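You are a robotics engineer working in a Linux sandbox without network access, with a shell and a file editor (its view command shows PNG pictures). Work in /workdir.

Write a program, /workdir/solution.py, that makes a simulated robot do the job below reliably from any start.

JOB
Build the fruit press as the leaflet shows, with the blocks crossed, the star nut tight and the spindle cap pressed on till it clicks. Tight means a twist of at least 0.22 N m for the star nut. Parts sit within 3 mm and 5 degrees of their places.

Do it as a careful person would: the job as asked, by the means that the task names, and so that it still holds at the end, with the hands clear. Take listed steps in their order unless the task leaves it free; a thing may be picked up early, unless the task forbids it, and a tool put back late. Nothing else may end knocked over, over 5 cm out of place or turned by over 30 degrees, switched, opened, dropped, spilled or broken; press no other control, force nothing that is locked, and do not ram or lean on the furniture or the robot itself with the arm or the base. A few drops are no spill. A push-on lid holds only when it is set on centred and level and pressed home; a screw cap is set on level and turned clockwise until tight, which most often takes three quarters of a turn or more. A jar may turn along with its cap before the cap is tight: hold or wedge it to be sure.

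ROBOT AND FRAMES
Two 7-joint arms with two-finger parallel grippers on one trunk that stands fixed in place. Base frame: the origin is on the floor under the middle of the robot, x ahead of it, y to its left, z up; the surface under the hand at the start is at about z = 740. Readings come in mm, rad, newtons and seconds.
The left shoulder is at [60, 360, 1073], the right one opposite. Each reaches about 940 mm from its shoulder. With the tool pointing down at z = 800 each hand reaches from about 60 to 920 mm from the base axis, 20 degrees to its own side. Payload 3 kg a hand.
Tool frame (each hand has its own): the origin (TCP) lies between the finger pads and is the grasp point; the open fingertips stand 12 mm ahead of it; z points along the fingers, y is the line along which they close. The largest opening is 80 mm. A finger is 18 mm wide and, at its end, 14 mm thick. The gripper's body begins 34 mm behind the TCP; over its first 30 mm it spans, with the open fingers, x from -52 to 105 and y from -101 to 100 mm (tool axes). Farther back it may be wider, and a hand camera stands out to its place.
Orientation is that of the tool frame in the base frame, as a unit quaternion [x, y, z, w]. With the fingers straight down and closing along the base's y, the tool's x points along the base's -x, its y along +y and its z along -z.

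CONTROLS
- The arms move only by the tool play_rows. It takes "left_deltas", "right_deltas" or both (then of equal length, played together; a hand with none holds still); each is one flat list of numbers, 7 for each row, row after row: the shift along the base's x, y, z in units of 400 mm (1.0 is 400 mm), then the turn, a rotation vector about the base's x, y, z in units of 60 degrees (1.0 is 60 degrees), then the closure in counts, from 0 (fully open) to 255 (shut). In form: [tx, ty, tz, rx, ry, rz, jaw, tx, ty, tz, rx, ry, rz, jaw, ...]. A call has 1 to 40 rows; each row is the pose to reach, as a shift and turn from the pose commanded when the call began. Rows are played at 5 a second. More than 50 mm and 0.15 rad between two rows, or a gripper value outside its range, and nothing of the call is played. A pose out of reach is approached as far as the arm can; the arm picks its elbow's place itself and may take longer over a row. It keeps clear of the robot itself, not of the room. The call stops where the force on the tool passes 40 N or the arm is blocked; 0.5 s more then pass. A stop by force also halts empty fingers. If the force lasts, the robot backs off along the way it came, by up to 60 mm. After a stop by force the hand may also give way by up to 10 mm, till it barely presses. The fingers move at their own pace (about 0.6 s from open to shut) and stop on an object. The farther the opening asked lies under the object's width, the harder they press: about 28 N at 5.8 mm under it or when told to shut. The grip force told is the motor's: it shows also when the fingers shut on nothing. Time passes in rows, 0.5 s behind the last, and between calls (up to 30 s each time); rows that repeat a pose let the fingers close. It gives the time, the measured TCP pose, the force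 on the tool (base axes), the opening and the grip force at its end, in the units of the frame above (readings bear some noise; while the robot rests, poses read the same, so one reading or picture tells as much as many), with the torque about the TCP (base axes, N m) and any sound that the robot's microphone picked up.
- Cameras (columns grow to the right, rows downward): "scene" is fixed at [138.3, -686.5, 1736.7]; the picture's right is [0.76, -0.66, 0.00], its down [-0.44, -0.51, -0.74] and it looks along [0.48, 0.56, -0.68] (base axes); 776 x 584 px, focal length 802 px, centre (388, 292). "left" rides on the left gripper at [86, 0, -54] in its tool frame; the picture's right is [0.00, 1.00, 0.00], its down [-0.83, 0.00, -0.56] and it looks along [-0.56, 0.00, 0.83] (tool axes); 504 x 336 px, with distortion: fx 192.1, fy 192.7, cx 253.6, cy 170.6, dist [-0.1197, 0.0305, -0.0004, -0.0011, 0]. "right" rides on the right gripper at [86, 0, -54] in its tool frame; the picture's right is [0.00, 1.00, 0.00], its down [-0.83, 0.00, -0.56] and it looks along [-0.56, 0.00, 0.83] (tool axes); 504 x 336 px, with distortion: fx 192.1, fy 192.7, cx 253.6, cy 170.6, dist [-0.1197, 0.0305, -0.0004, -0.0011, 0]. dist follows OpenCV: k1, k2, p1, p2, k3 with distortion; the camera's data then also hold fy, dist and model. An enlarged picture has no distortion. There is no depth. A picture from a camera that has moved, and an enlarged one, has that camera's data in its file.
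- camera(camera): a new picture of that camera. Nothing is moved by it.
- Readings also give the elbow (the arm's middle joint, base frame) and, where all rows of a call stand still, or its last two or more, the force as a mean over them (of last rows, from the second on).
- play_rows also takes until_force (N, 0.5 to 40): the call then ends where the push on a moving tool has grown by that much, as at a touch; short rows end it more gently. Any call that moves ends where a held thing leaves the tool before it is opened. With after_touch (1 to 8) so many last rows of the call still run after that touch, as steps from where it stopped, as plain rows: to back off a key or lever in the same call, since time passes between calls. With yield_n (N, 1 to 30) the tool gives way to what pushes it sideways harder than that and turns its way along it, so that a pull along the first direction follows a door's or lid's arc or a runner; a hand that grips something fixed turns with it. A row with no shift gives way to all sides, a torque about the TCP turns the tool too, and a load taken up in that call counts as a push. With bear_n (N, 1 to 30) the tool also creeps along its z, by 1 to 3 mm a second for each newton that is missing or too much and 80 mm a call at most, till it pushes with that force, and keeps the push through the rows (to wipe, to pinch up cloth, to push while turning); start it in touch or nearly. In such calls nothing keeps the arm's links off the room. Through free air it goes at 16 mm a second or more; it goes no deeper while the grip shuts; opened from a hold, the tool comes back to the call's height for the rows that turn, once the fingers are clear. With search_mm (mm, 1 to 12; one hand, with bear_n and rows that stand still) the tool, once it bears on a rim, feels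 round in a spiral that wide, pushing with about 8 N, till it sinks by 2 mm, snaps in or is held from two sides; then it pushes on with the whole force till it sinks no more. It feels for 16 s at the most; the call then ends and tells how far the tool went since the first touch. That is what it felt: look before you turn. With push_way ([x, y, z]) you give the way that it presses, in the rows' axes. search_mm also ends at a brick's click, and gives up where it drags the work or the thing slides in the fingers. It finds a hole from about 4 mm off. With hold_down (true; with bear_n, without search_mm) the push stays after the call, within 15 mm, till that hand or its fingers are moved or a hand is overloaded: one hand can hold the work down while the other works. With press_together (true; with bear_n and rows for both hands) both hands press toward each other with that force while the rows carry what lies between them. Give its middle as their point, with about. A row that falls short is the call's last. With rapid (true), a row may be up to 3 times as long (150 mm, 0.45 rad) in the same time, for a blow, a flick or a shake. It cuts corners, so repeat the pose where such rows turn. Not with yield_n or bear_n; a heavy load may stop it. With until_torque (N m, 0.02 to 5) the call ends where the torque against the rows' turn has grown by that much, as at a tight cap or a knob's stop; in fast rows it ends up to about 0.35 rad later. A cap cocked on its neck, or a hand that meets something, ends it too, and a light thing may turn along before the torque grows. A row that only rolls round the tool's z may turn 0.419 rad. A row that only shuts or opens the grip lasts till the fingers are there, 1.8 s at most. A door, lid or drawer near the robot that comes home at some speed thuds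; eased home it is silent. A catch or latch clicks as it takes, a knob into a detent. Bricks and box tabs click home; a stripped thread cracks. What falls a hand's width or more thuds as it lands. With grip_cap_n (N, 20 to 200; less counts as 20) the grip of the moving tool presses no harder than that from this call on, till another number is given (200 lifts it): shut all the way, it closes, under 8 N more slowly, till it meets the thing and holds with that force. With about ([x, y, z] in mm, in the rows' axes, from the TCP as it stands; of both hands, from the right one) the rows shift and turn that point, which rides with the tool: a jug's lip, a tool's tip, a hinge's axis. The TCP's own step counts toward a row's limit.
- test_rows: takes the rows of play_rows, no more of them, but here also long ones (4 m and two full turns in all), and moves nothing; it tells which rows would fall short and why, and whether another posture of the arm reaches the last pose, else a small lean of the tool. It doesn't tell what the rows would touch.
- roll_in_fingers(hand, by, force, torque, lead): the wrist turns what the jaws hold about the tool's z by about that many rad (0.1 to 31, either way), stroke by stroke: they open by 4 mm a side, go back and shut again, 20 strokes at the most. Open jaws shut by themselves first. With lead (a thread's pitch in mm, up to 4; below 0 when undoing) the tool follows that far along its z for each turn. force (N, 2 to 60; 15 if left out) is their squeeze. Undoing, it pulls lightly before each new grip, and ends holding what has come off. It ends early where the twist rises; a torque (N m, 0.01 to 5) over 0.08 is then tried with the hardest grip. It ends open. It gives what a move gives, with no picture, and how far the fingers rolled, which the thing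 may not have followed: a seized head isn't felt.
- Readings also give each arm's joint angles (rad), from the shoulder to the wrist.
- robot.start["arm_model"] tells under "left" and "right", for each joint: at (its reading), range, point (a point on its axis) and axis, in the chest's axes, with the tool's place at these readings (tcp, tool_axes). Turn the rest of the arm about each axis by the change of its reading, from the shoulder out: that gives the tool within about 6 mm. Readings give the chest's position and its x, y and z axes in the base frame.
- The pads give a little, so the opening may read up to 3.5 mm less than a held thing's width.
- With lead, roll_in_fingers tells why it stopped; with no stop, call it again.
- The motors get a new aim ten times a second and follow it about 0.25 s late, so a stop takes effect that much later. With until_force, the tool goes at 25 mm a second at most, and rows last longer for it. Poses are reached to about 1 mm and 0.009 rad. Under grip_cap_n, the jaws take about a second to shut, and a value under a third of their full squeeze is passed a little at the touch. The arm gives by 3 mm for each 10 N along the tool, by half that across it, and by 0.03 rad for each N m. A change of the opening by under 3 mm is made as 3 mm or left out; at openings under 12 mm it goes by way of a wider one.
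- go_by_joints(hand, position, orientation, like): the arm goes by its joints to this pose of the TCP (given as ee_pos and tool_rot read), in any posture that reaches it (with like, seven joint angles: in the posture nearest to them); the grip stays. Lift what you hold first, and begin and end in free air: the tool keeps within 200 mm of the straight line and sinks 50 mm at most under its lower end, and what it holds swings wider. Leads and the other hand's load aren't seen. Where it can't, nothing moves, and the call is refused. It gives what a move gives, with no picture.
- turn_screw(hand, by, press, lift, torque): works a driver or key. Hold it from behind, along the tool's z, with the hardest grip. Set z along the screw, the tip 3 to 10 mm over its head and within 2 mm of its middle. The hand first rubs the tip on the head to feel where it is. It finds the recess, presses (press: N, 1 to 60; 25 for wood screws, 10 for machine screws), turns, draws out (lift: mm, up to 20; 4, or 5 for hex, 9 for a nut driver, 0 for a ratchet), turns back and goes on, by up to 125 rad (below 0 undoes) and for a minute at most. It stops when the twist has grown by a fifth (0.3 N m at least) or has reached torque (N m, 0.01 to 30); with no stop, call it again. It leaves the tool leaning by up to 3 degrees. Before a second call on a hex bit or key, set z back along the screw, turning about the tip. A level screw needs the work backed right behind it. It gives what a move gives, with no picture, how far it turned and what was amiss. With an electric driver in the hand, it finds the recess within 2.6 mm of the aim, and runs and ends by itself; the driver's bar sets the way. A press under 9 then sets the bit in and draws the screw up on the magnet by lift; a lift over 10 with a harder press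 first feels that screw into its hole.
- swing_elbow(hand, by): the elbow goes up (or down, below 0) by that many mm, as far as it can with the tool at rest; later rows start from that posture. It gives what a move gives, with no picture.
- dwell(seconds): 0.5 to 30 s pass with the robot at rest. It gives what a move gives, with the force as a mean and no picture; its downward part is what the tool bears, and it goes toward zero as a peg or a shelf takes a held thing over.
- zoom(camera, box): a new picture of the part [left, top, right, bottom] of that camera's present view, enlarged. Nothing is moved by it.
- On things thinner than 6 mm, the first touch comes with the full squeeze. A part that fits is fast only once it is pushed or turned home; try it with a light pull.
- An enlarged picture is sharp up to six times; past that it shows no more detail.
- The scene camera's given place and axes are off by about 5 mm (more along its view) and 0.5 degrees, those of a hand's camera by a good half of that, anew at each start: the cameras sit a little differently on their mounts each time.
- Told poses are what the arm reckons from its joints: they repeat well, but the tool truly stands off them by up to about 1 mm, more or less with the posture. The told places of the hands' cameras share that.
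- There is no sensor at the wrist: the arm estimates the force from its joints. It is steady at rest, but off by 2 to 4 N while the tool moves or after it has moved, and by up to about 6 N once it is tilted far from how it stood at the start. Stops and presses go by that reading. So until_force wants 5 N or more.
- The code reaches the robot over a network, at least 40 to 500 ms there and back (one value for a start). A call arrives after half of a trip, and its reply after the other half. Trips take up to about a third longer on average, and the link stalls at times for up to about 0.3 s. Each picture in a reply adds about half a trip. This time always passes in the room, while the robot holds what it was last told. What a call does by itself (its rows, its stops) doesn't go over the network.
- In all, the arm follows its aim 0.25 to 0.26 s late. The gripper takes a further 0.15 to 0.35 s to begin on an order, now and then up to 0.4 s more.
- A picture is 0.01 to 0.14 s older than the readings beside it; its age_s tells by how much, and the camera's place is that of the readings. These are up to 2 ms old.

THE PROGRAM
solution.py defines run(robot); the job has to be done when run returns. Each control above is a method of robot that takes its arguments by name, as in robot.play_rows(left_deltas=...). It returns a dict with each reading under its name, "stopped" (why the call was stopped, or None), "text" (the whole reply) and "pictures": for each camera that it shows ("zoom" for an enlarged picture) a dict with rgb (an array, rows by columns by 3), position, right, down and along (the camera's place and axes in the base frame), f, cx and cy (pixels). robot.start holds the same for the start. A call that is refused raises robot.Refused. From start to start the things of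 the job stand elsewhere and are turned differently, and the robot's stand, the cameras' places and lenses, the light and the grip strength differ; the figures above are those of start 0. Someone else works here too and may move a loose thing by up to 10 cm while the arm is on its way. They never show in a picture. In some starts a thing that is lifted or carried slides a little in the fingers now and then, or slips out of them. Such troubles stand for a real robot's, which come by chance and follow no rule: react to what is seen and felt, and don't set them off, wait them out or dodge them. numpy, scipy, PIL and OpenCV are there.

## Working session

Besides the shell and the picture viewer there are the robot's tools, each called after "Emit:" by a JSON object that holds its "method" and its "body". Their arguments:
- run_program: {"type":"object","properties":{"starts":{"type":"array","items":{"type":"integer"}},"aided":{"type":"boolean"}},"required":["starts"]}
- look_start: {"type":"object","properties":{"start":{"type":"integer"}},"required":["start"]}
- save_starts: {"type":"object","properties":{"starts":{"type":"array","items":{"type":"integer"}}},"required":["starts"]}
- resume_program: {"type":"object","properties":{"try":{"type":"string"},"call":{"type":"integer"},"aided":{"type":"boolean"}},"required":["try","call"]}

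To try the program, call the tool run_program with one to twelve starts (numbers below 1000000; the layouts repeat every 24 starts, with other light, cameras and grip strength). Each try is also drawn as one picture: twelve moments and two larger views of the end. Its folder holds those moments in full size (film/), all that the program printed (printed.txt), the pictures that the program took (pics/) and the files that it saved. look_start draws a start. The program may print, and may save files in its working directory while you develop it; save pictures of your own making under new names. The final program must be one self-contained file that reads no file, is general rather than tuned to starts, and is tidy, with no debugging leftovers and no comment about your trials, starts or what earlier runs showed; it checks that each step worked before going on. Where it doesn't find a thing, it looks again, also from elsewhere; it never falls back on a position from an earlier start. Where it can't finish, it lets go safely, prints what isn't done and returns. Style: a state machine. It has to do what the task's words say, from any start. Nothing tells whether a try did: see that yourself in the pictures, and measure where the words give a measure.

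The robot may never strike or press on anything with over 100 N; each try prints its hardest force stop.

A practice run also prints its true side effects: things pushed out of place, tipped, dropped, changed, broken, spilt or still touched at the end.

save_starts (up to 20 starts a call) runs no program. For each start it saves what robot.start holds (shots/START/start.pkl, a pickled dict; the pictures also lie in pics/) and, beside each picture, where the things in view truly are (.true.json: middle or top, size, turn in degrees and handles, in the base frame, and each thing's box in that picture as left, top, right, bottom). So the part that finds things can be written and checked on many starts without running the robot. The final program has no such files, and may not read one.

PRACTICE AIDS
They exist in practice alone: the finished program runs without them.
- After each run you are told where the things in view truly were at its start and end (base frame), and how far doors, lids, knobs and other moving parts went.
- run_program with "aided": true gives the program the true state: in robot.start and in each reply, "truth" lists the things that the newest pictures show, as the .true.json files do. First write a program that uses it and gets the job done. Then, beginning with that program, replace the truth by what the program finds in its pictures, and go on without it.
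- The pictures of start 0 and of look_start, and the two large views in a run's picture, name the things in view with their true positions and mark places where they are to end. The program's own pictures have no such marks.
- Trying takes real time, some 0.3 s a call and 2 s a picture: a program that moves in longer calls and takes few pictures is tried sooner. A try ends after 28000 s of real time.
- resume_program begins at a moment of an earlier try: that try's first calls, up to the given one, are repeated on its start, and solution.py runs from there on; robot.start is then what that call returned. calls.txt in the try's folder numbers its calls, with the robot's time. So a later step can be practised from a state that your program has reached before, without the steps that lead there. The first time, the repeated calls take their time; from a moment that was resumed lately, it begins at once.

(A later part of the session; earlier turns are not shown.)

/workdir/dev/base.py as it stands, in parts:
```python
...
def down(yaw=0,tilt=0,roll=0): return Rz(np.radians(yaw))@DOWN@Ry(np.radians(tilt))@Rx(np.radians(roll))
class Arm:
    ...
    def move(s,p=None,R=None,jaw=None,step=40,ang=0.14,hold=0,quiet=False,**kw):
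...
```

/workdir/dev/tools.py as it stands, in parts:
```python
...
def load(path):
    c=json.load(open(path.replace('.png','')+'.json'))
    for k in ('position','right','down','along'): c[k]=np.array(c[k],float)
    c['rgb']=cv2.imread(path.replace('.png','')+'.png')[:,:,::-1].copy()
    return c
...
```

```bash
cd /workdir; cat dev/gfit.py; cat dev/g4.py; cat dev/g5.py; cat dev/e3.py
```

```text
# geometry survey by edge fitting (development only)
from tools import *
from scipy.optimize import least_squares
from scipy.ndimage import map_coordinates
class Shape:
    def __init__(s): s.seg=[];s.arc=[];s.sil=[];s.sol=[]
    def loop(s,poly,z,n=6,closed=True):
        P=[np.array([*p,z]) for p in poly]
        for a,b in zip(P,P[1:]+P[:1] if closed else P[1:]): s.seg.append((a,b,n))
    def upright(s,poly,z0,z1,n=4):
        for p in poly: s.seg.append((np.array([*p,z0]),np.array([*p,z1]),n))
    def solid(s,poly,z0,z1):
        p=np.array(poly,float);e=np.roll(p,-1,0)-p;n=np.stack([e[:,1],-e[:,0]],1);n/=np.linalg.norm(n,axis=1)[:,None]
        if ((p.mean(0)-p[0])@n[0])>0:n=-n
        N=np.vstack([np.c_[n,np.zeros(len(n))],[0,0,1],[0,0,-1]]);d=np.r_[(n*p).sum(1),z1,-z0]
        s.sol.append((N,d))
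    def circle(s,r,z,n=40,a0=0,a1=2*np.pi,c=(0,0)): s.arc.append((r,z,n,a0,a1,c))
    def cyl(s,r,z0,z1,n=10): s.sil.append((r,z0,z1,n))
    def disc(s,r,z0,z1):
        a=np.arange(32)*2*np.pi/32; s.solid(np.c_[r*np.cos(a),r*np.sin(a)],z0,z1)
    def tube(s,r0,r1,z0,z1,n=24,a0=0,a1=2*np.pi):
        A=np.linspace(a0,a1,n+1)
        for a,b in zip(A,A[1:]):
            k=r0/np.cos((b-a)/2)
            s.solid([(k*np.cos(a),k*np.sin(a)),(r1*np.cos(a),r1*np.sin(a)),(r1*np.cos(b),r1*np.sin(b)),(k*np.cos(b),k*np.sin(b))],z0,z1)
    def samples(s,eye):
        P=[];T=[]
        for a,b,n in s.seg:
            t=(np.arange(n)+1)/(n+1);P.append(a+t[:,None]*(b-a));T.append(np.tile((b-a)/np.linalg.norm(b-a),(n,1)))
        for r,z,n,a0,a1,c in s.arc:
            a=a0+(np.arange(n)+.5)/n*(a1-a0);P.append(np.c_[c[0]+r*np.cos(a),c[1]+r*np.sin(a),np.full(n,z)]);T.append(np.c_[-np.sin(a),np.cos(a),0*a])
        for r,z0,z1,n in s.sil:
            b=np.arctan2(eye[1],eye[0]);w=np.arccos(min(1,r/np.hypot(*eye[:2])))
            for a in (b+w,b-w):
                P.append(np.c_[np.full(n,r*np.cos(a)),np.full(n,r*np.sin(a)),np.linspace(z0,z1,n+2)[1:-1]]);T.append(np.tile([0,0,1.],(n,1)))
        return np.vstack(P),np.vstack(T)
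    def visible(s,P,eye,eps=0.25):
        ok=np.ones(len(P),bool);D=eye-P
        for N,d in s.sol:
            a=(d-eps)-P@N.T;b=D@N.T
            with np.errstate(divide='ignore',invalid='ignore'):t=a/b
            hi=np.where(b>0,t,np.inf).min(1);lo=np.where(b<0,t,-np.inf).max(1)
            ok&=~((np.maximum(lo,0)<np.minimum(hi,1)))
        return ok
def corrected(c,m):
    C=np.stack([c['right'],c['down'],c['along']],1)
    C2=C@Rot.from_rotvec(m[3:]).as_matrix()
    o=dict(c);o['position']=c['position']+C@m[:3];o['right'],o['down'],o['along']=C2.T
    return o
def search(c,uv,nrm,rng):
    im=c.setdefault('fl',cv2.GaussianBlur(c['rgb'].astype(np.float32),(0,0),0.6))
    t=np.arange(-rng-1,rng+1.01,0.5);tg=np.c_[-nrm[:,1],nrm[:,0]]
    pr=0
    for o in (-1.5,0,1.5):
        g=(uv[:,None]+t[None,:,None]*nrm[:,None]+o*tg[:,None]-0.5).astype(np.float32)
        pr=pr+cv2.remap(im,g[...,0],g[...,1],cv2.INTER_CUBIC,borderMode=cv2.BORDER_REPLICATE)/3
    G=np.linalg.norm(pr[:,2:]-pr[:,:-2],axis=2);t=t[1:-1]
    pk=(G[:,1:-1]>=G[:,:-2])&(G[:,1:-1]>G[:,2:])
    sc=np.where(pk,np.minimum(G[:,1:-1],25)*np.exp(-.5*(t[1:-1]/(0.7*rng))**2),0)
    k=sc.argmax(1)+1;i=np.arange(len(k))
    a,b,cc=G[i,k-1],G[i,k],G[i,k+1]
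    off=t[k]+0.5*np.clip(0.5*(a-cc)/np.minimum(a-2*b+cc,-1e-6),-.5,.5)
    return off,np.where(sc.max(1)>0,b,0)
def bundle(build,geo,free,views,poses,cams,rngs=(6,4,3,2,2),prior=None,thr=4,fixz=True,verbose=True,sy=1):
    """views: (pic, poseidx, camidx); poses: [x,y,z,yaw]; cams: 6-vectors"""
    geo=dict(geo);poses=np.array(poses,float);cams=np.array(cams,float)
    def unpack(x):
        g=dict(geo);g.update(zip(free,x[:len(free)]));k=len(free)
        return g,x[k:k+poses.size].reshape(poses.shape),x[k+poses.size:].reshape(cams.shape)
    def pts(x):
        g,ps,cs=unpack(x);sh=build(g);out=[]
        for c,pi,ci in views:
            cc=corrected(c,cs[ci]);R=Rz(ps[pi][3]);eye=R.T@(cc['position']-ps[pi][:3])
            P,T=sh.samples(eye);out.append((cc,P,T,R,ps[pi][:3],eye))
        return sh,out
    x=np.r_[[geo[k] for k in free],poses.ravel(),cams.ravel()];x0=x.copy()
    sig=np.r_[[3.]*len(free),np.tile([30,30,0.01 if fixz else 3,sy],len(poses)),np.tile([5,5,5,.01,.01,.01] if prior is None else prior,len(cams))]
    x0[len(free)+poses.size:]=0
    for rng in rngs:
        sh,out=pts(x);obs=[]
        for (c,_,_),(cc,P,T,R,p,eye) in zip(views,out):
            uv=proj(cc,P@R.T+p);d=proj(cc,(P+.1*T)@R.T+p)-uv;d/=np.linalg.norm(d,axis=1)[:,None];n=np.c_[d[:,1],-d[:,0]]
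            h,w=c['rgb'].shape[:2]
            vis=sh.visible(P,eye)&(uv[:,0]>4)&(uv[:,1]>4)&(uv[:,0]<w-4)&(uv[:,1]<h-4)
            off,st=search(c,uv,n,rng);ok=vis&(st>thr)
            obs.append((ok,n,(uv*n).sum(1)+off,np.minimum(st/20,1)**.5,vis))
        def res(x):
            _,out=pts(x)
            return np.concatenate([(((proj(cc,P@R.T+p)*n).sum(1)-q)*w)[ok] for (cc,P,T,R,p,eye),(ok,n,q,w,_) in zip(out,obs)])
        for it in range(3):
            r=res(x);J=np.stack([(res(x+np.eye(len(x))[k]*1e-4)-r)/1e-4 for k in range(len(x))],1) if it==0 else J
            w=1/(1+(r/(rng/5))**2)
            H=J.T@(J*w[:,None])/.25+np.diag(1/sig**2);x=x-np.linalg.solve(H,J.T@(w*r)/.25+(x-x0)/sig**2)
        if verbose:print('rng',rng,'n',len(r),'med',np.median(abs(r)).round(3))
    g,ps,cs=unpack(x);sd=np.sqrt(np.diag(np.linalg.inv(H)))
    if verbose:print({k:(round(float(g[k]),2),round(float(s),2)) for k,s in zip(free,sd)});print(ps.round(3));print(cs.round(4))
    sh,out=pts(x);ims=[]
    for (c,_,_),(cc,P,T,R,p,eye),o in zip(views,out,obs):
        S=2;im=cv2.resize(c['rgb'],None,fx=S,fy=S,interpolation=cv2.INTER_CUBIC);uv=proj(cc,P@R.T+p)
        e=abs((uv*o[1]).sum(1)-o[2])
        for (u,v),ok,vi,ee in zip(uv,o[0],o[4],e):
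            if vi:cv2.circle(im,(int((u*S-.5)*16),int((v*S-.5)*16)),20,(0,255,0) if ok and ee<.6 else (0,128,255),-1,cv2.LINE_AA,4)
        ims.append(im)
    return g,ps,cs,ims
def rot2(p,a): return [(x*np.cos(a)-y*np.sin(a),x*np.sin(a)+y*np.cos(a)) for x,y in p]
def frame(g):
    s=Shape();tn=np.tan(np.pi/10)
    for z0,z1 in ((g['zt0'],g['zt1']),(g['zl0'],g['zl1'])):
        for k in range(10):
            a=k*np.pi/5;ri,ro,s0,s1,h=g['ri'],g['ro'],g['s0'],g['s1'],g['sh']
            for r in (ri,ro):
                for z in (z0,z1): s.loop(rot2([(r,-r*tn),(r,r*tn)],a),z,6,False)
            s.loop(rot2([(s0,-h),(s0,h)],a),z1,5,False);s.loop(rot2([(s1,-h),(s1,h)],a),z1,5,False)
            s.loop(rot2([(s0,h),(s1,h)],a),z1,3,False);s.loop(rot2([(s0,-h),(s1,-h)],a),z1,3,False)
            s.solid(rot2([(ri,-ri*tn),(s0,-s0*tn),(s0,s0*tn),(ri,ri*tn)],a),z0,z1)
            s.solid(rot2([(s1,-s1*tn),(ro,-ro*tn),(ro,ro*tn),(s1,s1*tn)],a),z0,z1)
            s.solid(rot2([(s0,h),(s1,h)],a)+rot2([(s1,-h),(s0,-h)],a+np.pi/5),z0,z1)
    for k in range(5):
        a=-np.pi/2+k*2*np.pi/5;p=rot2([(62,-g['uw']),(g['ur'],-g['uw']),(g['ur'],g['uw']),(62,g['uw'])],a)
        s.solid(p,g['zf'],g['zt1']);s.upright(p[1:3],g['zl1'],g['zt0']);s.loop(p[1:3],g['zt1'],2,False)
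    s.circle(g['po'],g['zp']);s.circle(g['pi'],g['zp']);s.tube(g['pi'],g['po'],g['zf'],g['zp'],30);s.disc(g['po'],g['zf']-8,g['zf'])
    s.circle(g['st'],g['zs'],16);s.cyl(g['sr'],g['zf']+30,g['zs']-3,14);s.disc(g['sr']-.2,g['zf'],g['zs']-1.5)
    return s
GEO=dict(ri=50,ro=63.4,s0=52.1,s1=61.2,sh=14.6,zt1=114,zt0=104,zl1=74,zl0=66,zf=66,uw=4,ur=68,po=78,pi=74.5,zp=84,st=6,sr=7,zs=186)
def field(c,blur=1.0):
    im=cv2.GaussianBlur(c['rgb'].astype(np.float32),(0,0),0.7)
    gx=cv2.Sobel(im,cv2.CV_32F,1,0)/8;gy=cv2.Sobel(im,cv2.CV_32F,0,1)/8
    xx,yy,xy=(gx*gx).sum(2),(gy*gy).sum(2),(gx*gy).sum(2)
    m=cv2.dilate(xx+yy,np.ones((5,5)))+16
    return cv2.GaussianBlur(np.dstack([(xx-yy)/m,2*xy/m]),(0,0),blur)
def coarse(c,sh,pose,dx,dz,dyaw,blur=1.0):
    F=field(c,blur);h,w=F.shape[:2];best=(-9,None)
    for a in dyaw:
        R=Rz(pose[3]+a);p=np.array(pose[:3],float);eye=R.T@(c['position']-p)
        P,T=sh.samples(eye);v=sh.visible(P,eye);P=P[v]@R.T+p;T=T[v]@R.T
        d=proj(c,P+.1*T)-proj(c,P);al=2*np.arctan2(d[:,0],-d[:,1])
        for z in dz:
            O=np.array([(x,y,z) for x in dx for y in dx])
            uv=(proj(c,P[None]+O[:,None])-.5).astype(np.float32)
            f=cv2.remap(F,uv[...,0],uv[...,1],cv2.INTER_LINEAR)
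            s=(f[...,0]*np.cos(al)+f[...,1]*np.sin(al)).mean(1);k=s.argmax()
            if s[k]>best[0]:best=(s[k],np.r_[p+O[k],pose[3]+a])
    return best
from gfit import *
L=pickle.load(open('/workdir/runs/007_start6/log.pkl','rb'))
def pics(tag): return [e[4] for e in L if e[0]==tag]
G=dict(ri=49.83,ro=63.45,s0=52.17,s1=61.16,sh=14.6,zt1=113.5,zt0=103.5,zl1=69.3,zl0=59.5,zf=59.5,uw=3.9,ur=67.9,po=80.75,pi=76.66,zp=75,st=5.5,sr=7.05,zs=186.3)
def top(g):
    s=frame(g); s.seg=[e for e in s.seg if e[0][2]==g['zt1']]; s.sil=[];s.arc=[]; return s
def box(s,x0,x1,y0,y1,z0,z1,n=8):
    p=[(x0,y0),(x1,y0),(x1,y1),(x0,y1)];s.loop(p,z0,n);s.loop(p,z1,n);s.upright(p,z0,z1,5);s.solid(p,z0,z1)
def block(g):
    s=Shape();box(s,-g['l'],g['l'],-g['w'],g['w'],0,g['h'],12);s.circle(g['r'],g['h'],24);return s
def handeye(C,ps,Q):
    def res(x):
        return np.r_[np.concatenate([(proj(corrected(c,x[4:]),Q@Rz(x[3]).T+x[:3])-proj(c,Q@Rz(p[3]).T+p[:3])).ravel() for c,p in zip(C,ps)]),x[4:7]/10,x[7:]/.01,(x[2]-Z)/.1]
    r=least_squares(res,np.r_[np.mean(ps,0),np.zeros(6)]);print(r.x.round(4),r.fun.std());return r.x
if __name__=='__main__':
    C=pics('frame');ps=[]
    for c in C:
        b=coarse(c,top(G),[756,180,740,np.radians(-74)],np.arange(-8,8.1,.8),np.arange(-8,8,1),np.radians([-.7,.7]));print(b);ps.append(b[1])
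    g,ps,cs,ims=bundle(top,G,[],[(c,k,0) for k,c in enumerate(C)],ps,[[0]*6],rngs=(2,2),fixz=False,prior=[1e-4]*6)
    Z=740;x=handeye(C,ps,np.array([[50,0,114],[-50,0,114],[0,50,114],[0,-50,114.]]))
    g,ps,cl,ims=bundle(frame,G,[],[(c,0,0) for c in C],[x[:4]],[x[4:]],rngs=(2,2))
    C=pics('block');ps=[];B=dict(l=43,w=15,h=18,r=7.7)
    for c in C:
        b=coarse(c,block(B),[650,-32,744,np.radians(-92)],np.arange(-8,8.1,.8),np.arange(-8,8,1),np.radians([0]));print(b);ps.append(b[1])
    g,ps,cs,ims=bundle(block,B,['r'],[(c,k,0) for k,c in enumerate(C)],ps,[[0]*6],rngs=(4,2,2),fixz=False,prior=[1e-4]*6)
    Z=744;x=handeye(C,ps,np.array([[43,15,18],[-43,15,0],[43,-15,0],[-43,-15,18.]]))
    g,ps,cr,ims=bundle(block,g,['r','w','h'],[(c,0,0) for c in C],[x[:4]],[x[4:]],rngs=(3,2,2))
    pickle.dump((cl[0],cr[0]),open('g4.pkl','wb'))
    o=[]
    for tag,m,ctr,z,half in (('nut',cl,[632,402],768,40),('washer',cl,[585,492],760,25),('cap',cl,[586,284],757,25),('half',cr,[760,-162],754,52),('half',cr,[760,-162],790,52)):
        o.append(np.hstack([grid(rect(corrected(c,m[0]),ctr,z,half,200/half),half,200/half) for c in pics(tag)]))
    save('m.png',(255*(np.vstack(o)/255.)**.7).astype(np.uint8))
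from g4 import *
cl,cr=pickle.load(open('g4.pkl','rb'))
def washer(g):
    s=Shape()
    for z in (0,g['h']): s.circle(g['ro'],z,40);s.circle(g['ri'],z,24)
    s.cyl(g['ro'],0,g['h'],4);s.tube(g['ri'],g['ro'],0,g['h']);return s
def cap(g):
    s=Shape()
    for z in (0,g['h']): s.circle(g['ro'],z,40)
    s.cyl(g['ro'],0,g['h'],6);s.disc(g['ro'],0,g['h']);return s
def nut(g):
    s=Shape()
    for z in (0,g['h']): s.circle(g['ro'],z,40);s.circle(g['ri'],z,24)
    s.tube(g['ri'],g['ro'],0,g['h'])
    for k in range(4):
        a=k*np.pi/2;w,l,c=g['w'],g['l'],g['c']
        for z in (g['a0'],g['a1']):
            s.loop(rot2([(13,-w),(l-c,-w)],a),z,5,False);s.loop(rot2([(13,w),(l-c,w)],a),z,5,False);s.loop(rot2([(l,c-w),(l,w-c)],a),z,3,False)
            for sg in (1,-1):
                s.circle(c,z,3,a+min(0,sg*np.pi/2),a+max(0,sg*np.pi/2),rot2([(l-c,sg*(w-c))],a)[0])
        s.solid(rot2([(10,-w),(l-c/2,-w),(l,c/2-w),(l,w-c/2),(l-c/2,w),(10,w)],a),g['a0'],g['a1'])
    return s
def half(g):
    s=Shape();R,r,e,t=g['R'],g['r'],g['e'],g['t']
    for z in (0,t):
        s.circle(R,z,40,.03,np.pi-.03);s.circle(r,z,14,.1,np.pi-.1)
        s.loop([(r,e),(R,e)],z,8,False);s.loop([(-r,e),(-R,e)],z,8,False)
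    s.tube(r,R,0,t,16,.04,np.pi-.04);box(s,-g['w'],g['w'],g['y0'],g['y1'],t,g['h']);return s
def drain(g):
    s=Shape()
    for z in (0,g['t']): s.circle(g['R'],z,60)
    s.circle(g['ro'],g['h'],30);s.circle(g['ri'],g['h'],24);s.circle(g['ro'],g['t'],30);s.cyl(g['ro'],g['t'],g['h'],5)
    s.disc(g['R'],0,g['t']);s.tube(g['ri'],g['ro'],0,g['h']);return s
o=[]
for tag,f,g,free,pose,m in (
    ('washer',washer,dict(ro=16,ri=7.8,h=10),'ro ri h',[581,492,750,0],cl),
    ('cap',cap,dict(ro=11.2,h=14),'ro h',[583,285,740,0],cl),
    ('nut',nut,dict(ro=14,ri=7.4,h=18,w=6,l=28,c=4,a0=2,a1=17),'ro ri h w l c a0 a1',[626,404,750,np.radians(58)],cl),
    ('half',half,dict(R=47.5,r=14,e=.5,t=10,w=11,y0=16,y1=44,h=46),'r e t w y0 y1 R',[735,-163,744,np.radians(-92)],cr),
    ('drain',drain,dict(R=46.5,t=4,ro=12,ri=7.7,h=19),'t ro ri R',[814,-37,744,0],cr)):
    C=[corrected(c,m) for c in pics(tag)]
    ps=[coarse(c,f(g),pose,np.arange(-3,3.1,.25),[0],[0] if tag!='nut' else np.radians([-3,0,3]),2)[1] for c in C]
    print(tag)
    g,ps,cs,ims=bundle(f,g,free.split(),[(c,k,0) for k,c in enumerate(C)],ps,[[0]*6],rngs=(6,4,3,2),prior=[1e-4]*6,thr=2,sy=1 if tag in ('nut','half') else 1e-5)
    o.append(np.hstack([cv2.resize(i,(500,330),interpolation=cv2.INTER_AREA) for i in ims]))
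save('m.png',(255*(np.vstack(o)/255.)**.7).astype(np.uint8))
def look(a,robot,P,yaw,tilt,dist,size,log,tag,aim=0.35,zmin=0):
    R=down(yaw,tilt);cam=R@[86,0,-54];al=R@[-aim,0,np.sqrt(1-aim*aim)]
    p=np.array(P,float)-al*dist-cam
    if p[2]<zmin: p=p-al*(zmin-p[2])/-al[2]
    a.move(p,R,hold=1)
    C=a.R@np.array([[0,1,0],[-.827,0,-.5622],[-.5622,0,.827]]).T
    pc=dict(position=a.p+a.R@[86,0,-54],right=C[:,0],down=C[:,1],along=C[:,2],f=192.1,fy=192.7,cx=253.6,cy=170.6,dist=[-0.1197,0.0305,-0.0004,-0.0011,0])
    u,v=proj(pc,P);half=max(28,192*size/np.linalg.norm(pc['position']-P))
    u=np.clip(u,half*1.5,504-half*1.5);v=np.clip(v,half,336-half)
    z=robot.zoom(camera=a.n,box=[u-half*1.5,v-half,u+half*1.5,v+half])
    log.append((tag,a.n,a.p.copy(),a.R.copy(),z['pictures']['zoom'],z.get('truth')))
def run(robot):
    L=Arm(robot,'left');Rr=Arm(robot,'right');log=[]
    Rr.move([550,-300,1050],down(0))
    for y,t in ((0,0),(-80,10),(60,10)): look(L,robot,[756,180,850],y,t,220,95,log,'frame',zmin=970)
    for P,tag,s in (([745,390,800],'stave',50),([642,391,757],'nut',40),([599,479,752],'washer',25),([600,272,750],'cap',25)):
        for y,t,aim in ((0,0,.35),(-80,0,.5),(60,-15,.5),(0,25,.4)):
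            look(L,robot,P,y,t,130,s,log,tag,aim,zmin=860 if tag=='stave' or (y,t)!=(0,0) else 820)
    L.move([550,450,1000],down(0))
    for P,tag,s in (([815,-36,752],'drain',60),([760,-162,765],'half',60),([650,-32,755],'block',55)):
        for y,t,aim in ((0,-10,.35),(-50,-10,.5),(80,0,.5),(20,-25,.5)):
            look(Rr,robot,P,y,t,160,s,log,tag,aim,zmin=840)
    pickle.dump(log,open('log.pkl','wb'))
```

View /workdir/start0/pics/000_scene.png

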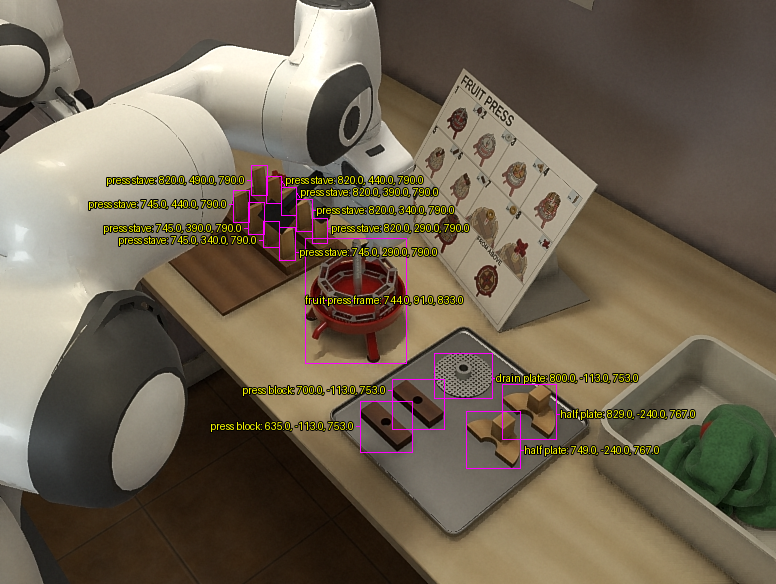

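View /workdir/dev/leaf.png

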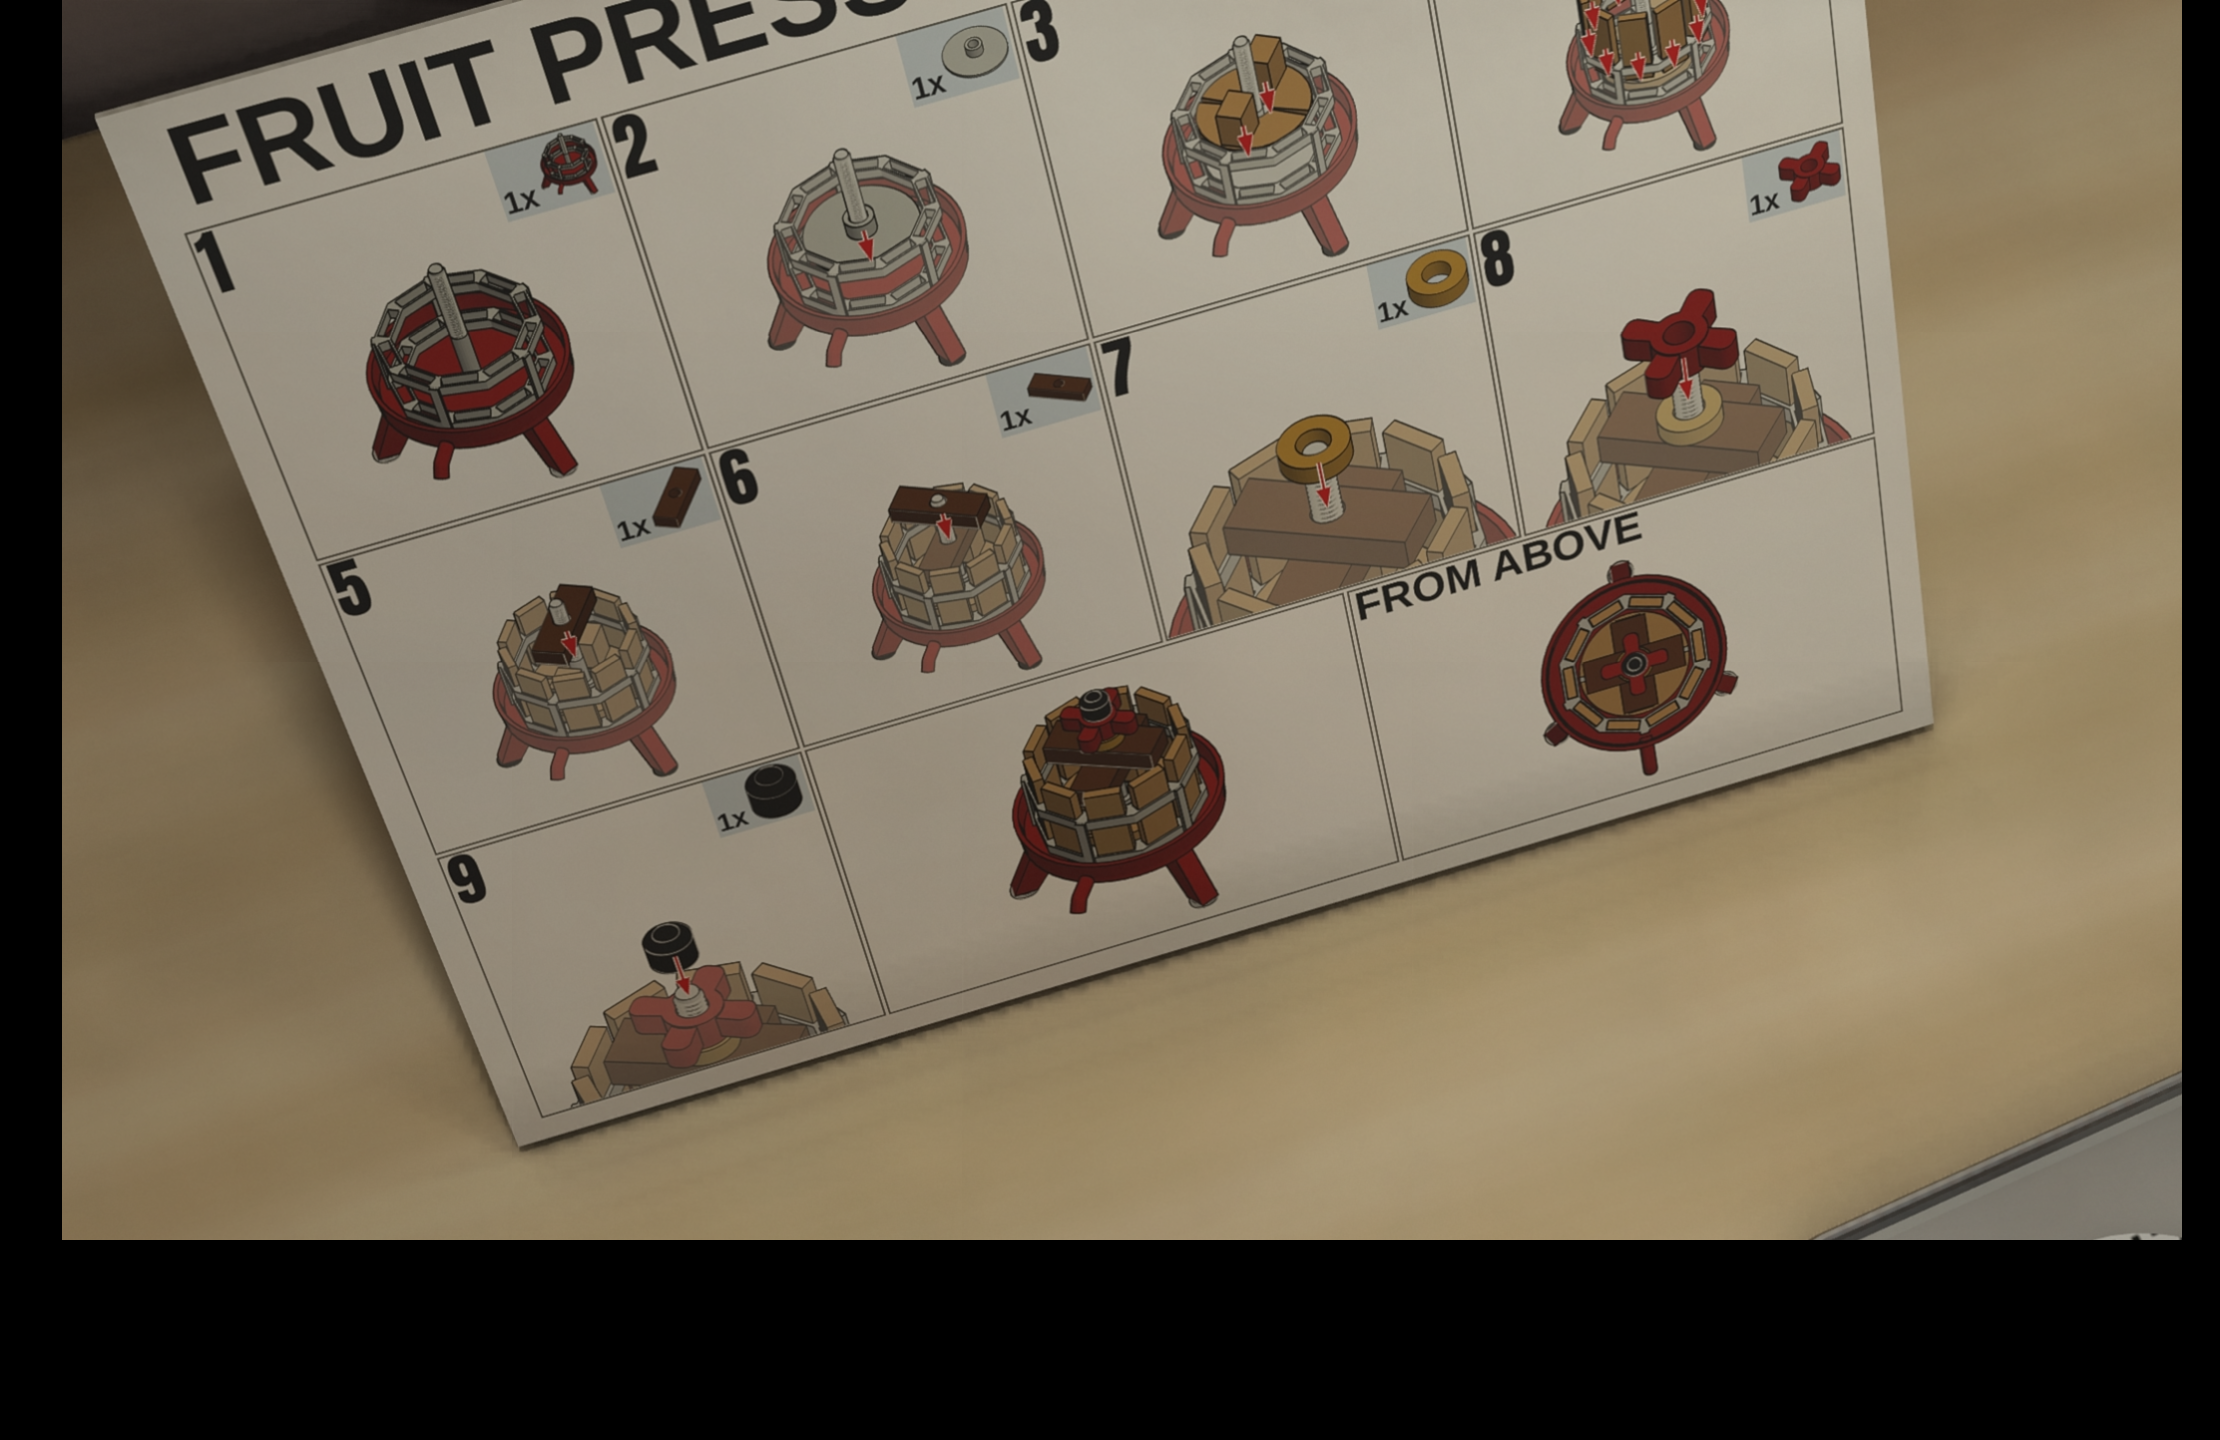

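```bash
cd /workdir; ls shots/0 shots/0/pics; cat shots/0/pics/000_scene.true.json | head -c 2500; echo; python3 -c "
import pickle
s=pickle.load(open('shots/0/start.pkl','rb'));print(s.keys());print(s['text']);print(s['arm_model'])"
```

```text
shots/0:
pics
start.pkl

shots/0/pics:
000_left.json
000_left.png
000_left.true.json
000_right.json
000_right.png
000_right.true.json
000_scene.json
000_scene.png
000_scene.true.json
{"time_s": 0.0, "things": [{"name": "fruit press frame", "centre": [744.0, 91.0, 833.0], "size": [171.0, 204.0, 186.0], "yaw": -83.0, "tilt": 0, "foot_top_z": [740.0, 926.0], "box": [305, 238, 406, 363]}, {"name": "press stave", "centre": [820.0, 490.0, 790.0], "size": [28.0, 8.0, 80.0], "yaw": 0.0, "tilt": 0, "foot_top_z": [750.0, 830.0], "box": [251, 165, 267, 195]}, {"name": "press stave", "centre": [820.0, 440.0, 790.0], "size": [28.0, 8.0, 80.0], "yaw": 0.0, "tilt": 0, "foot_top_z": [750.0, 830.0], "box": [266, 176, 281, 203]}, {"name": "press stave", "centre": [820.0, 390.0, 790.0], "size": [28.0, 8.0, 80.0], "yaw": 0.0, "tilt": 0, "foot_top_z": [750.0, 830.0], "box": [281, 187, 296, 215]}, {"name": "press stave", "centre": [820.0, 340.0, 790.0], "size": [28.0, 8.0, 80.0], "yaw": 0.0, "tilt": 0, "foot_top_z": [750.0, 830.0], "box": [296, 199, 312, 231]}, {"name": "press stave", "centre": [820.0, 290.0, 790.0], "size": [28.0, 8.0, 80.0], "yaw": 0.0, "tilt": 0, "foot_top_z": [750.0, 830.0], "box": [312, 218, 327, 243]}, {"name": "press stave", "centre": [745.0, 490.0, 790.0], "size": [28.0, 8.0, 80.0], "yaw": 0.0, "tilt": 0, "foot_top_z": [750.0, 830.0]}, {"name": "press stave", "centre": [745.0, 440.0, 790.0], "size": [28.0, 8.0, 80.0], "yaw": 0.0, "tilt": 0, "foot_top_z": [750.0, 830.0], "box": [233, 190, 249, 222]}, {"name": "press stave", "centre":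 [745.0, 390.0, 790.0], "size": [28.0, 8.0, 80.0], "yaw": 0.0, "tilt": 0, "foot_top_z": [750.0, 830.0], "box": [248, 202, 264, 234]}, {"name": "press stave", "centre": [745.0, 340.0, 790.0], "size": [28.0, 8.0, 80.0], "yaw": 0.0, "tilt": 0, "foot_top_z": [750.0, 830.0], "box": [263, 221, 279, 247]}, {"name": "press stave", "centre": [745.0, 290.0, 790.0], "size": [28.0, 8.0, 80.0], "yaw": 0.0, "tilt": 0, "foot_top_z": [750.0, 830.0], "box": [279, 227, 295, 260]}, {"name": "drain plate", "centre": [800.0, -113.0, 753.0], "size": [93.0, 93.0, 19.0], "yaw": -90.0, "tilt": 0, "foot_top_z": [744.0, 763.0], "box": [434, 353, 492, 398]}, {"name": "half plate", "centre": [829.0, -240.0, 767.0], "size": [95.0, 47.0, 46.0], "yaw": -90.0, "tilt": 0, "foot_top_z": [744.0, 790.0], "box": [502, 384, 556, 439]}, {"name": "press block", "centre": [700.0, -113.0, 753.0], "size": [86.0, 30.0, 18.0], "yaw": -90.0, "tilt": 0, "foot_top_z": [744.0, 762.0], "box": [392, 379, 444, 429]}, {"name": "half plate", "centre": [749.0, -240.0, 767.0], "size": [95.0, 47.0, 46.0], "yaw": -90.0, "tilt": 0, "foot_top_z": [744.0, 790.0], "b
dict_keys(['stopped', 'text', 't', 'left_ee_pos', 'left_tool_rot', 'left_contact_force', 'left_ft_torque', 'left_grip_width', 'left_grip_force', 'left_joint angles', 'left_elbow', 'right_ee_pos', 'right_tool_rot', 'right_contact_force', 'right_ft_torque', 'right_grip_width', 'right_grip_force', 'right_joint angles', 'right_elbow', 'chest position', 'chest axes', 'pictures', 'arm_model'])
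t: 0.0
left_ee_pos: [460.4, 429.9, 1048.4]
left_tool_rot: [0.002, 1.0, 0.001, 0.0]
left_contact_force: [0.0, 0.0, 0.0]
left_ft_torque: [0.0, 0.0, 0.0]
left_grip_width: 80.0
left_grip_force: 0.1
left_joint angles: [-0.223, -0.405, 0.049, 2.553, 0.021, 0.991, -0.195]
left_elbow: [12.9, 345.1, 1396.0]
right_ee_pos: [598.1, -80.8, 1130.5]
right_tool_rot: [0.0, 1.0, 0.0, 0.0]
right_contact_force: [0.0, 0.0, 0.0]
right_ft_torque: [0.0, 0.0, 0.0]
right_grip_width: 80.0
right_grip_force: 0.1
right_joint angles: [0.4, 0.147, 0.086, 1.73, -0.012, 1.267, 0.489]
right_elbow: [174.0, -304.1, 1373.8]
chest position: [0.1, 0.2, 1073.1]
chest axes: [[1.0, -0.0004, 0.0], [0.0004, 1.0, 0.0], [0.0, 0.0, 1.0]]
{'left': {'at': [-0.2234, -0.40527, 0.04869, 2.55359, 0.02077, 0.9917, -0.19513], 'range': [[-2.86234, 2.86234], [-1.72788, 1.72788], [-2.86234, 2.86234], [0.10472, 3.03687], [-2.86234, 2.86234], [-0.57596, 3.12414], [-3.64774, 2.07694]], 'point': [[60.0, 360.0, 0.0], [60.0, 360.0, 0.0], [-61.5, 332.4, 290.4], [13.3, 345.3, 322.9], [373.7, 413.1, 182.2], [373.7, 413.1, 182.2], [460.2, 429.9, 75.3]], 'axis': [[0.0, 0.0, -1.0], [-0.2215, 0.9752, 0.0], [0.3844, 0.0873, -0.919], [-0.1776, 0.9839, 0.0192], [-0.8224, -0.1591, 0.5462], [-0.1888, 0.982, 0.0018], [-0.0009, -0.002, 1.0]], 'slides': [False, False, False, False, False, False, False], 'tcp': [460.3, 430.1, -24.7], 'tool_axes': [[-1.0, 0.0052, -0.0009], [0.0052, 1.0, 0.002], [0.0009, 0.002, -1.0]]}, 'right': {'at': [0.4002, 0.14591, 0.08482, 1.72945, -0.01274, 1.26693, 0.48834], 'range': [[-2.86234, 2.86234], [-1.72788, 1.72788], [-2.86234, 2.86234], [0.10472, 3.03687], [-2.86234, 2.86234], [-0.57596, 3.12414], [-3.64774, 2.07694]], 'point': [[60.0, -360.0, 0.0], [60.0, -360.0, 0.0], [102.3, -342.1, 312.6], [174.5, -304.0, 300.7],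 [520.5, -121.6, 264.4], [520.5, -121.6, 264.4], [598.2, -80.3, 157.4]], 'axis': [[0.0, 0.0, 1.0], [-0.3895, 0.921, 0.0], [0.1339, 0.0566, 0.9894], [-0.4653, 0.8851, 0.0123], [0.8428, 0.4473, -0.2994], [-0.4688, 0.8833, 0.0001], [-0.0002, 0.0, -1.0]], 'slides': [False, False, False, False, False, False, False], 'tcp': [598.1, -80.3, 57.4], 'tool_axes': [[-1.0, 0.0004, 0.0002], [0.0004, 1.0, 0.0], [-0.0002, 0.0, -1.0]]}}
```

```bash
cd /workdir; cat > dev/e4.py <<'EOF'
def run(robot):
    L=Arm(robot,'left');Rr=Arm(robot,'right')
    Rr.move([450,-400,1050],down(0))
    def frame():
        t=robot.camera(camera='left')['truth']
        t=t['things'] if isinstance(t,dict) else t
        f=[x for x in t if 'frame' in x['name']][0];print(f)
        return np.array(f['centre'][:2])+7.5*np.array([-np.sin(np.radians(f['yaw'])),np.cos(np.radians(f['yaw']))])
    L.move([650,200,1020],down(0));c=frame()
    L.move([*c,970],hold=1);c=frame()
    L.move([*c,970],hold=1)
    L.move([*c,905],step=15,hold=1,until_force=10)
    r=L.move(jaw=255,hold=4);print(r['text'])
    for z in (907,910,915):
        r=L.move([*c,z],hold=3);print(r['left_ft_torque'])
    frame()
    L.move([660,150,915],down(-50),step=12,ang=.07,hold=2)
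    frame()
    r=L.move([660,150,903],step=2,hold=2);print(r['text'])
    L.move(jaw=0,hold=3)
    L.move([660,150,1000]);frame()
    L.move([500,400,1050],down(0))
    robot.camera(camera='scene')
EOF
cat dev/base.py dev/e4.py > solution.py
```

```text
(no output)
```

Emit:
{"method": "run_program", "body": {"starts": [6], "aided": true}}

```text
start 6: the program ran to its end; ended at 37 s after 20 calls; force stops 0; side effects: none; picture: runs/008_start6/film.png
truly, at the start (base frame, mm): fruit press frame middle [749.0, 178.0, 833.0], turned -74.0 degrees; press stave middle [820.0, 540.0, 790.0], turned 0.0 degrees; press stave middle [820.0, 490.0, 790.0], turned 0.0 degrees; press stave middle [820.0, 440.0, 790.0], turned 0.0 degrees; press stave middle [820.0, 390.0, 790.0], turned 0.0 degrees; press stave middle [820.0, 340.0, 790.0], turned 0.0 degrees; press stave middle [745.0, 540.0, 790.0], turned 0.0 degrees; press stave middle [745.0, 490.0, 790.0], turned 0.0 degrees; press stave middle [745.0, 440.0, 790.0], turned 0.0 degrees; press stave middle [745.0, 390.0, 790.0], turned 0.0 degrees; press stave middle [745.0, 340.0, 790.0], turned 0.0 degrees; drain plate middle [815.0, -36.0, 753.0], turned -92.0 degrees; half plate middle [840.0, -164.0, 767.0], turned -92.0 degrees; press block middle [715.0, -33.0, 753.0], turned -92.0 degrees; half plate middle [760.0, -162.0, 767.0], turned -92.0 degrees; press block middle [650.0, -32.0, 753.0], turned -92.0 degrees
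truly, at the end (base frame, mm): fruit press frame middle [654.0, 155.0, 833.0], turned -125.0 degrees; press stave middle [820.0, 540.0, 790.0], turned 0.0 degrees; press stave middle [820.0, 490.0, 790.0], turned 0.0 degrees; press stave middle [820.0, 440.0, 790.0], turned 0.0 degrees; press stave middle [820.0, 390.0, 790.0], turned 0.0 degrees; press stave middle [820.0, 340.0, 790.0], turned 0.0 degrees; press stave middle [745.0, 540.0, 790.0], turned 0.0 degrees; press stave middle [745.0, 490.0, 790.0], turned 0.0 degrees; press stave middle [745.0, 440.0, 790.0], turned 0.0 degrees; press stave middle [745.0, 390.0, 790.0], turned 0.0 degrees; press stave middle [745.0, 340.0, 790.0], turned 0.0 degrees; drain plate middle [815.0, -36.0, 753.0], turned -92.0 degrees; half plate middle [840.0, -164.0, 767.0], turned -92.0 degrees; press block middle [715.0, -33.0, 753.0], turned -92.0 degrees; half plate middle [760.0, -162.0, 767.0], turned -92.0 degrees; press block middle [650.0, -32.0, 753.0], turned -92.0 degrees
]
t: 20.5
left_ee_pos: [755.4, 180.2, 919.2]
left_tool_rot: [0.001, 1.0, 0.0, 0.0]
left_contact_force: [-0.2, 0.5, -24.4]
left_mean force: [-0.29, -0.05, -23.79]
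left_ft_torque: [-0.06, -0.05, -0.18]
left_grip_width: 13.7
left_grip_force: 43.0
left_joint angles: [0.138, 0.686, 0.148, 1.464, -0.112, 0.
[-0.06, -0.05, -0.18]
{'name': 'fruit press frame', 'centre': [748.0, 179.0, 847.0], 'size': [171.0, 204.0, 186.0], 'yaw': -75.0, 'tilt': 0, 'foot_top_z': [754.0, 940.0]}
left -> [660. 150. 915.] err [0.7 0.2 0.6] [0.0025 0.0054 0.008 ] F [0.4, -1.7, -23.4] w 13.7 None q [0.04, 0.466, 0.323, 1.866, -0.192, 0.843, -0.407] t 25.3 real 7.8 []
{'name': 'fruit press frame', 'centre': [654.0, 155.0, 844.0], 'size': [171.0, 204.0, 186.0], 'yaw': -125.0, 'tilt': 0, 'foot_top_z': [750.0, 937.0]}
left -> [660. 150. 903.] err [ 0.4 -0.1  2.4] [0.0035 0.0028 0.0053] F [-1.8, -3.1, -17.4] w 13.7 None q [0.045, 0.482, 0.318, 1.873, -0.201, 0.82, -0.4] t 27.9 real 3.7 []
t: 27.9
left_ee_pos: [660.4, 149.9, 905.4]
left_tool_rot: [0.42, 0.907, 0.001, -0.002]
left_contact_force: [-1.8, -3.1, -17.4]
left_mean force: [-1.89, -2.45, -17.83]
left_ft_torque: [0.04, -0.33, -0.21]
left_grip_width: 13.7
left_grip_force: 42.8
left_joint angles: [0.045, 0.482, 0.318, 1.873, -0.201, 0.82, -0.4]
left_elbow: [274.9, 325.0, 1317.0]
right_ee_pos: [450.9, -399.5, 1050.0]
right_tool_rot: [0.0, 1.0, 0.0, -0.001]
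right_contact_force: [0.8, 1.5, -1.3]
right_mean force: [0.66, 1.32, -1.32]
right_ft_torque: [0.1, 0.1, -0.08]
right_grip_width: 80.0
right_grip_force: 0.0
right_joint angles: [0.141, -0.464, -0.232, 2.585, -0.12, 1.014, -0.002]
right_elbow: [-6.1, -389.0, 1392.2]
left joints allow a turn about the tool's z of: [3.665, -3.142]
chest position: [0.4, -0.1, 1073.0]
chest axes: [[1.0, 0.0, -0.0004], [0.0, 1.0, 0.0], [0.0004, 0.0, 1.0]]
left -> [660. 150. 903.] err [ 0.1 -0.3  1.6] [0.0008 0.0018 0.0062] F [-0.4, -0.9, 0.8] w 80.0 None q [0.045, 0.483, 0.316, 1.873, -0.201, 0.817, -0.4] t 31.9 real 4.3 []
left -> [ 660.  150. 1000.] err [0.7 0.3 0.8] [0.0008 0.0018 0.0062] F [0.3, -0.6, -0.5] w 80.0 None q [0.024, 0.347, 0.346, 1.808, -0.138, 1.011, -0.442] t 33.2 real 2.1 []
{'name': 'fruit press frame', 'centre': [654.0, 155.0, 833.0], 'size': [171.0, 204.0, 186.0], 'yaw': -125.0, 'tilt': 0, 'foot_top_z': [740.0, 926.0]}
left -> [ 500.  400. 1050.] err [1.8 0.2 0.9] [0.    0.    0.006] F [-0.5, -0.1, 0.4] w 80.0 None q [-0.218, -0.291, 0.124, 2.44, 0.042, 0.991, -0.117] t 36.6 real 3.2 []
```

```bash
cd /workdir; cut -c1-260 runs/008_start6/printed.txt | grep -v "^right_\|^chest\|^left_" | head -50; cat runs/008_start6/calls.txt | cut -c1-150
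```

```text
right -> [ 450. -400. 1050.] err [ 0.8  0.8 -0.2] [0.    0.002 0.   ] F [0.1, 1.2, 0.5] w 80.0 None q [0.143, -0.463, -0.232, 2.587, -0.12, 1.012, 0.0] t 3.6 real 3.6 []
left -> [ 650.  200. 1020.] err [-0.3 -0.7  0.2] [0.002 0.002 0.   ] F [-1.7, 1.0, -0.9] w 80.0 None q [0.094, 0.241, 0.183, 1.892, -0.054, 1.016, 0.302] t 5.7 real 2.4 []
{'name': 'fruit press frame', 'centre': [749.0, 178.0, 833.0], 'size': [171.0, 204.0, 186.0], 'yaw': -74.0, 'tilt': 0, 'foot_top_z': [740.0, 926.0]}
left -> [756.2 180.1 970. ] err [ 0.29 -0.17 -0.5 ] [ 0.     0.    -0.002] F [0.0, -1.9, 1.0] w 80.0 None q [0.133, 0.634, 0.157, 1.421, -0.105, 1.096, 0.307] t 7.7 real 1.8 []
{'name': 'fruit press frame', 'centre': [749.0, 178.0, 833.0], 'size': [171.0, 204.0, 186.0], 'yaw': -74.0, 'tilt': 0, 'foot_top_z': [740.0, 926.0]}
left -> [756.2 180.1 970. ] err [ 0.19  0.03 -0.5 ] [ 0.     0.    -0.002] F [-0.2, -1.9, 0.9] w 80.0 None q [0.133, 0.634, 0.157, 1.421, -0.105, 1.096, 0.307] t 9.2 real 1.2 []
left -> [756.2 180.1 905. ] err [0.19 0.33 0.2 ] [ 0.     0.    -0.002] F [0.5, -0.6, 3.0] w 80.0 None q [0.138, 0.71, 0.147, 1.464, -0.115, 0.976, 0.312] t 12.7 real 3.4 []
left -> [756.2 180.1 905. ] err [ 0.39 -0.47  0.1 ] [ 0.     0.    -0.002] F [0.2, -3.5, 3.1] w 13.7 None q [0.14, 0.71, 0.147, 1.463, -0.113, 0.976, 0.314] t 15.2 real 3.9 []
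t: 15.2
left joints allow a turn about the tool's z of: [4.363, -1.92]
left -> [756.2 180.1 907. ] err [ 0.39 -0.47 -1.9 ] [0. 0. 0.] F [0.0, -1.7, -0.9] w 13.7 None q [0.14, 0.71, 0.147, 1.463, -0.113, 0.977, 0.316] t 16.7 real 2.6 []
[-0.03, 0.21, -0.1]
left -> [756.2 180.1 910. ] err [ 0.39 -0.47 -4.9 ] [0.    0.002 0.002] F [-0.3, -1.9, -10.9] w 13.7 None q [0.14, 0.71, 0.145, 1.463, -0.113, 0.977, 0.316] t 18.2 real 2.8 []
t: 18.2
[-0.08, -0.32, -0.02]
left -> [756.2 180.1 915. ] err [-0.81  0.13  4.2 ] [-0.    -0.002 -0.004] F [-0.2, 0.5, -24.4] w 13.7 None q [0.138, 0.686, 0.148, 1.464, -0.112, 0.998, 0.312] t 20.5 real 4.5 []
t: 20.5
[-0.06, -0.05, -0.18]
{'name': 'fruit press frame', 'centre': [748.0, 179.0, 847.0], 'size': [171.0, 204.0, 186.0], 'yaw': -75.0, 'tilt': 0, 'foot_top_z': [754.0, 940.0]}
left -> [660. 150. 915.] err [0.7 0.2 0.6] [0.0025 0.0054 0.008 ] F [0.4, -1.7, -23.4] w 13.7 None q [0.04, 0.466, 0.323, 1.866, -0.192, 0.843, -0.407] t 25.3 real 7.8 []
{'name': 'fruit press frame', 'centre': [654.0, 155.0, 844.0], 'size': [171.0, 204.0, 186.0], 'yaw': -125.0, 'tilt': 0, 'foot_top_z': [750.0, 937.0]}
left -> [660. 150. 903.] err [ 0.4 -0.1  2.4] [0.0035 0.0028 0.0053] F [-1.8, -3.1, -17.4] w 13.7 None q [0.045, 0.482, 0.318, 1.873, -0.201, 0.82, -0.4] t 27.9 real 3.7 []
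t: 27.9
left joints allow a turn about the tool's z of: [3.665, -3.142]
left -> [660. 150. 903.] err [ 0.1 -0.3  1.6] [0.0008 0.0018 0.0062] F [-0.4, -0.9, 0.8] w 80.0 None q [0.045, 0.483, 0.316, 1.873, -0.201, 0.817, -0.4] t 31.9 real 4.3 []
left -> [ 660.  150. 1000.] err [0.7 0.3 0.8] [0.0008 0.0018 0.0062] F [0.3, -0.6, -0.5] w 80.0 None q [0.024, 0.347, 0.346, 1.808, -0.138, 1.011, -0.442] t 33.2 real 2.1 []
{'name': 'fruit press frame', 'centre': [654.0, 155.0, 833.0], 'size': [171.0, 204.0, 186.0], 'yaw': -125.0, 'tilt': 0, 'foot_top_z': [740.0, 926.0]}
left -> [ 500.  400. 1050.] err [1.8 0.2 0.9] [0.    0.    0.006] F [-0.5, -0.1, 0.4] w 80.0 None q [-0.218, -0.291, 0.124, 2.44, 0.042, 0.991, -0.117] t 36.6 real 3.2 []
1 3.6 s play_rows
2 5.7 s play_rows
3 5.9 s camera
4 7.7 s play_rows
5 7.9 s camera
6 9.2 s play_rows
7 12.7 s play_rows
8 15.2 s play_rows
9 16.7 s play_rows
10 18.2 s play_rows
11 20.5 s play_rows
12 20.7 s camera
13 25.3 s play_rows
14 25.5 s camera
15 27.9 s play_rows
16 31.9 s play_rows
17 33.2 s play_rows
18 33.4 s camera
19 36.6 s play_rows
20 36.8 s camera
```

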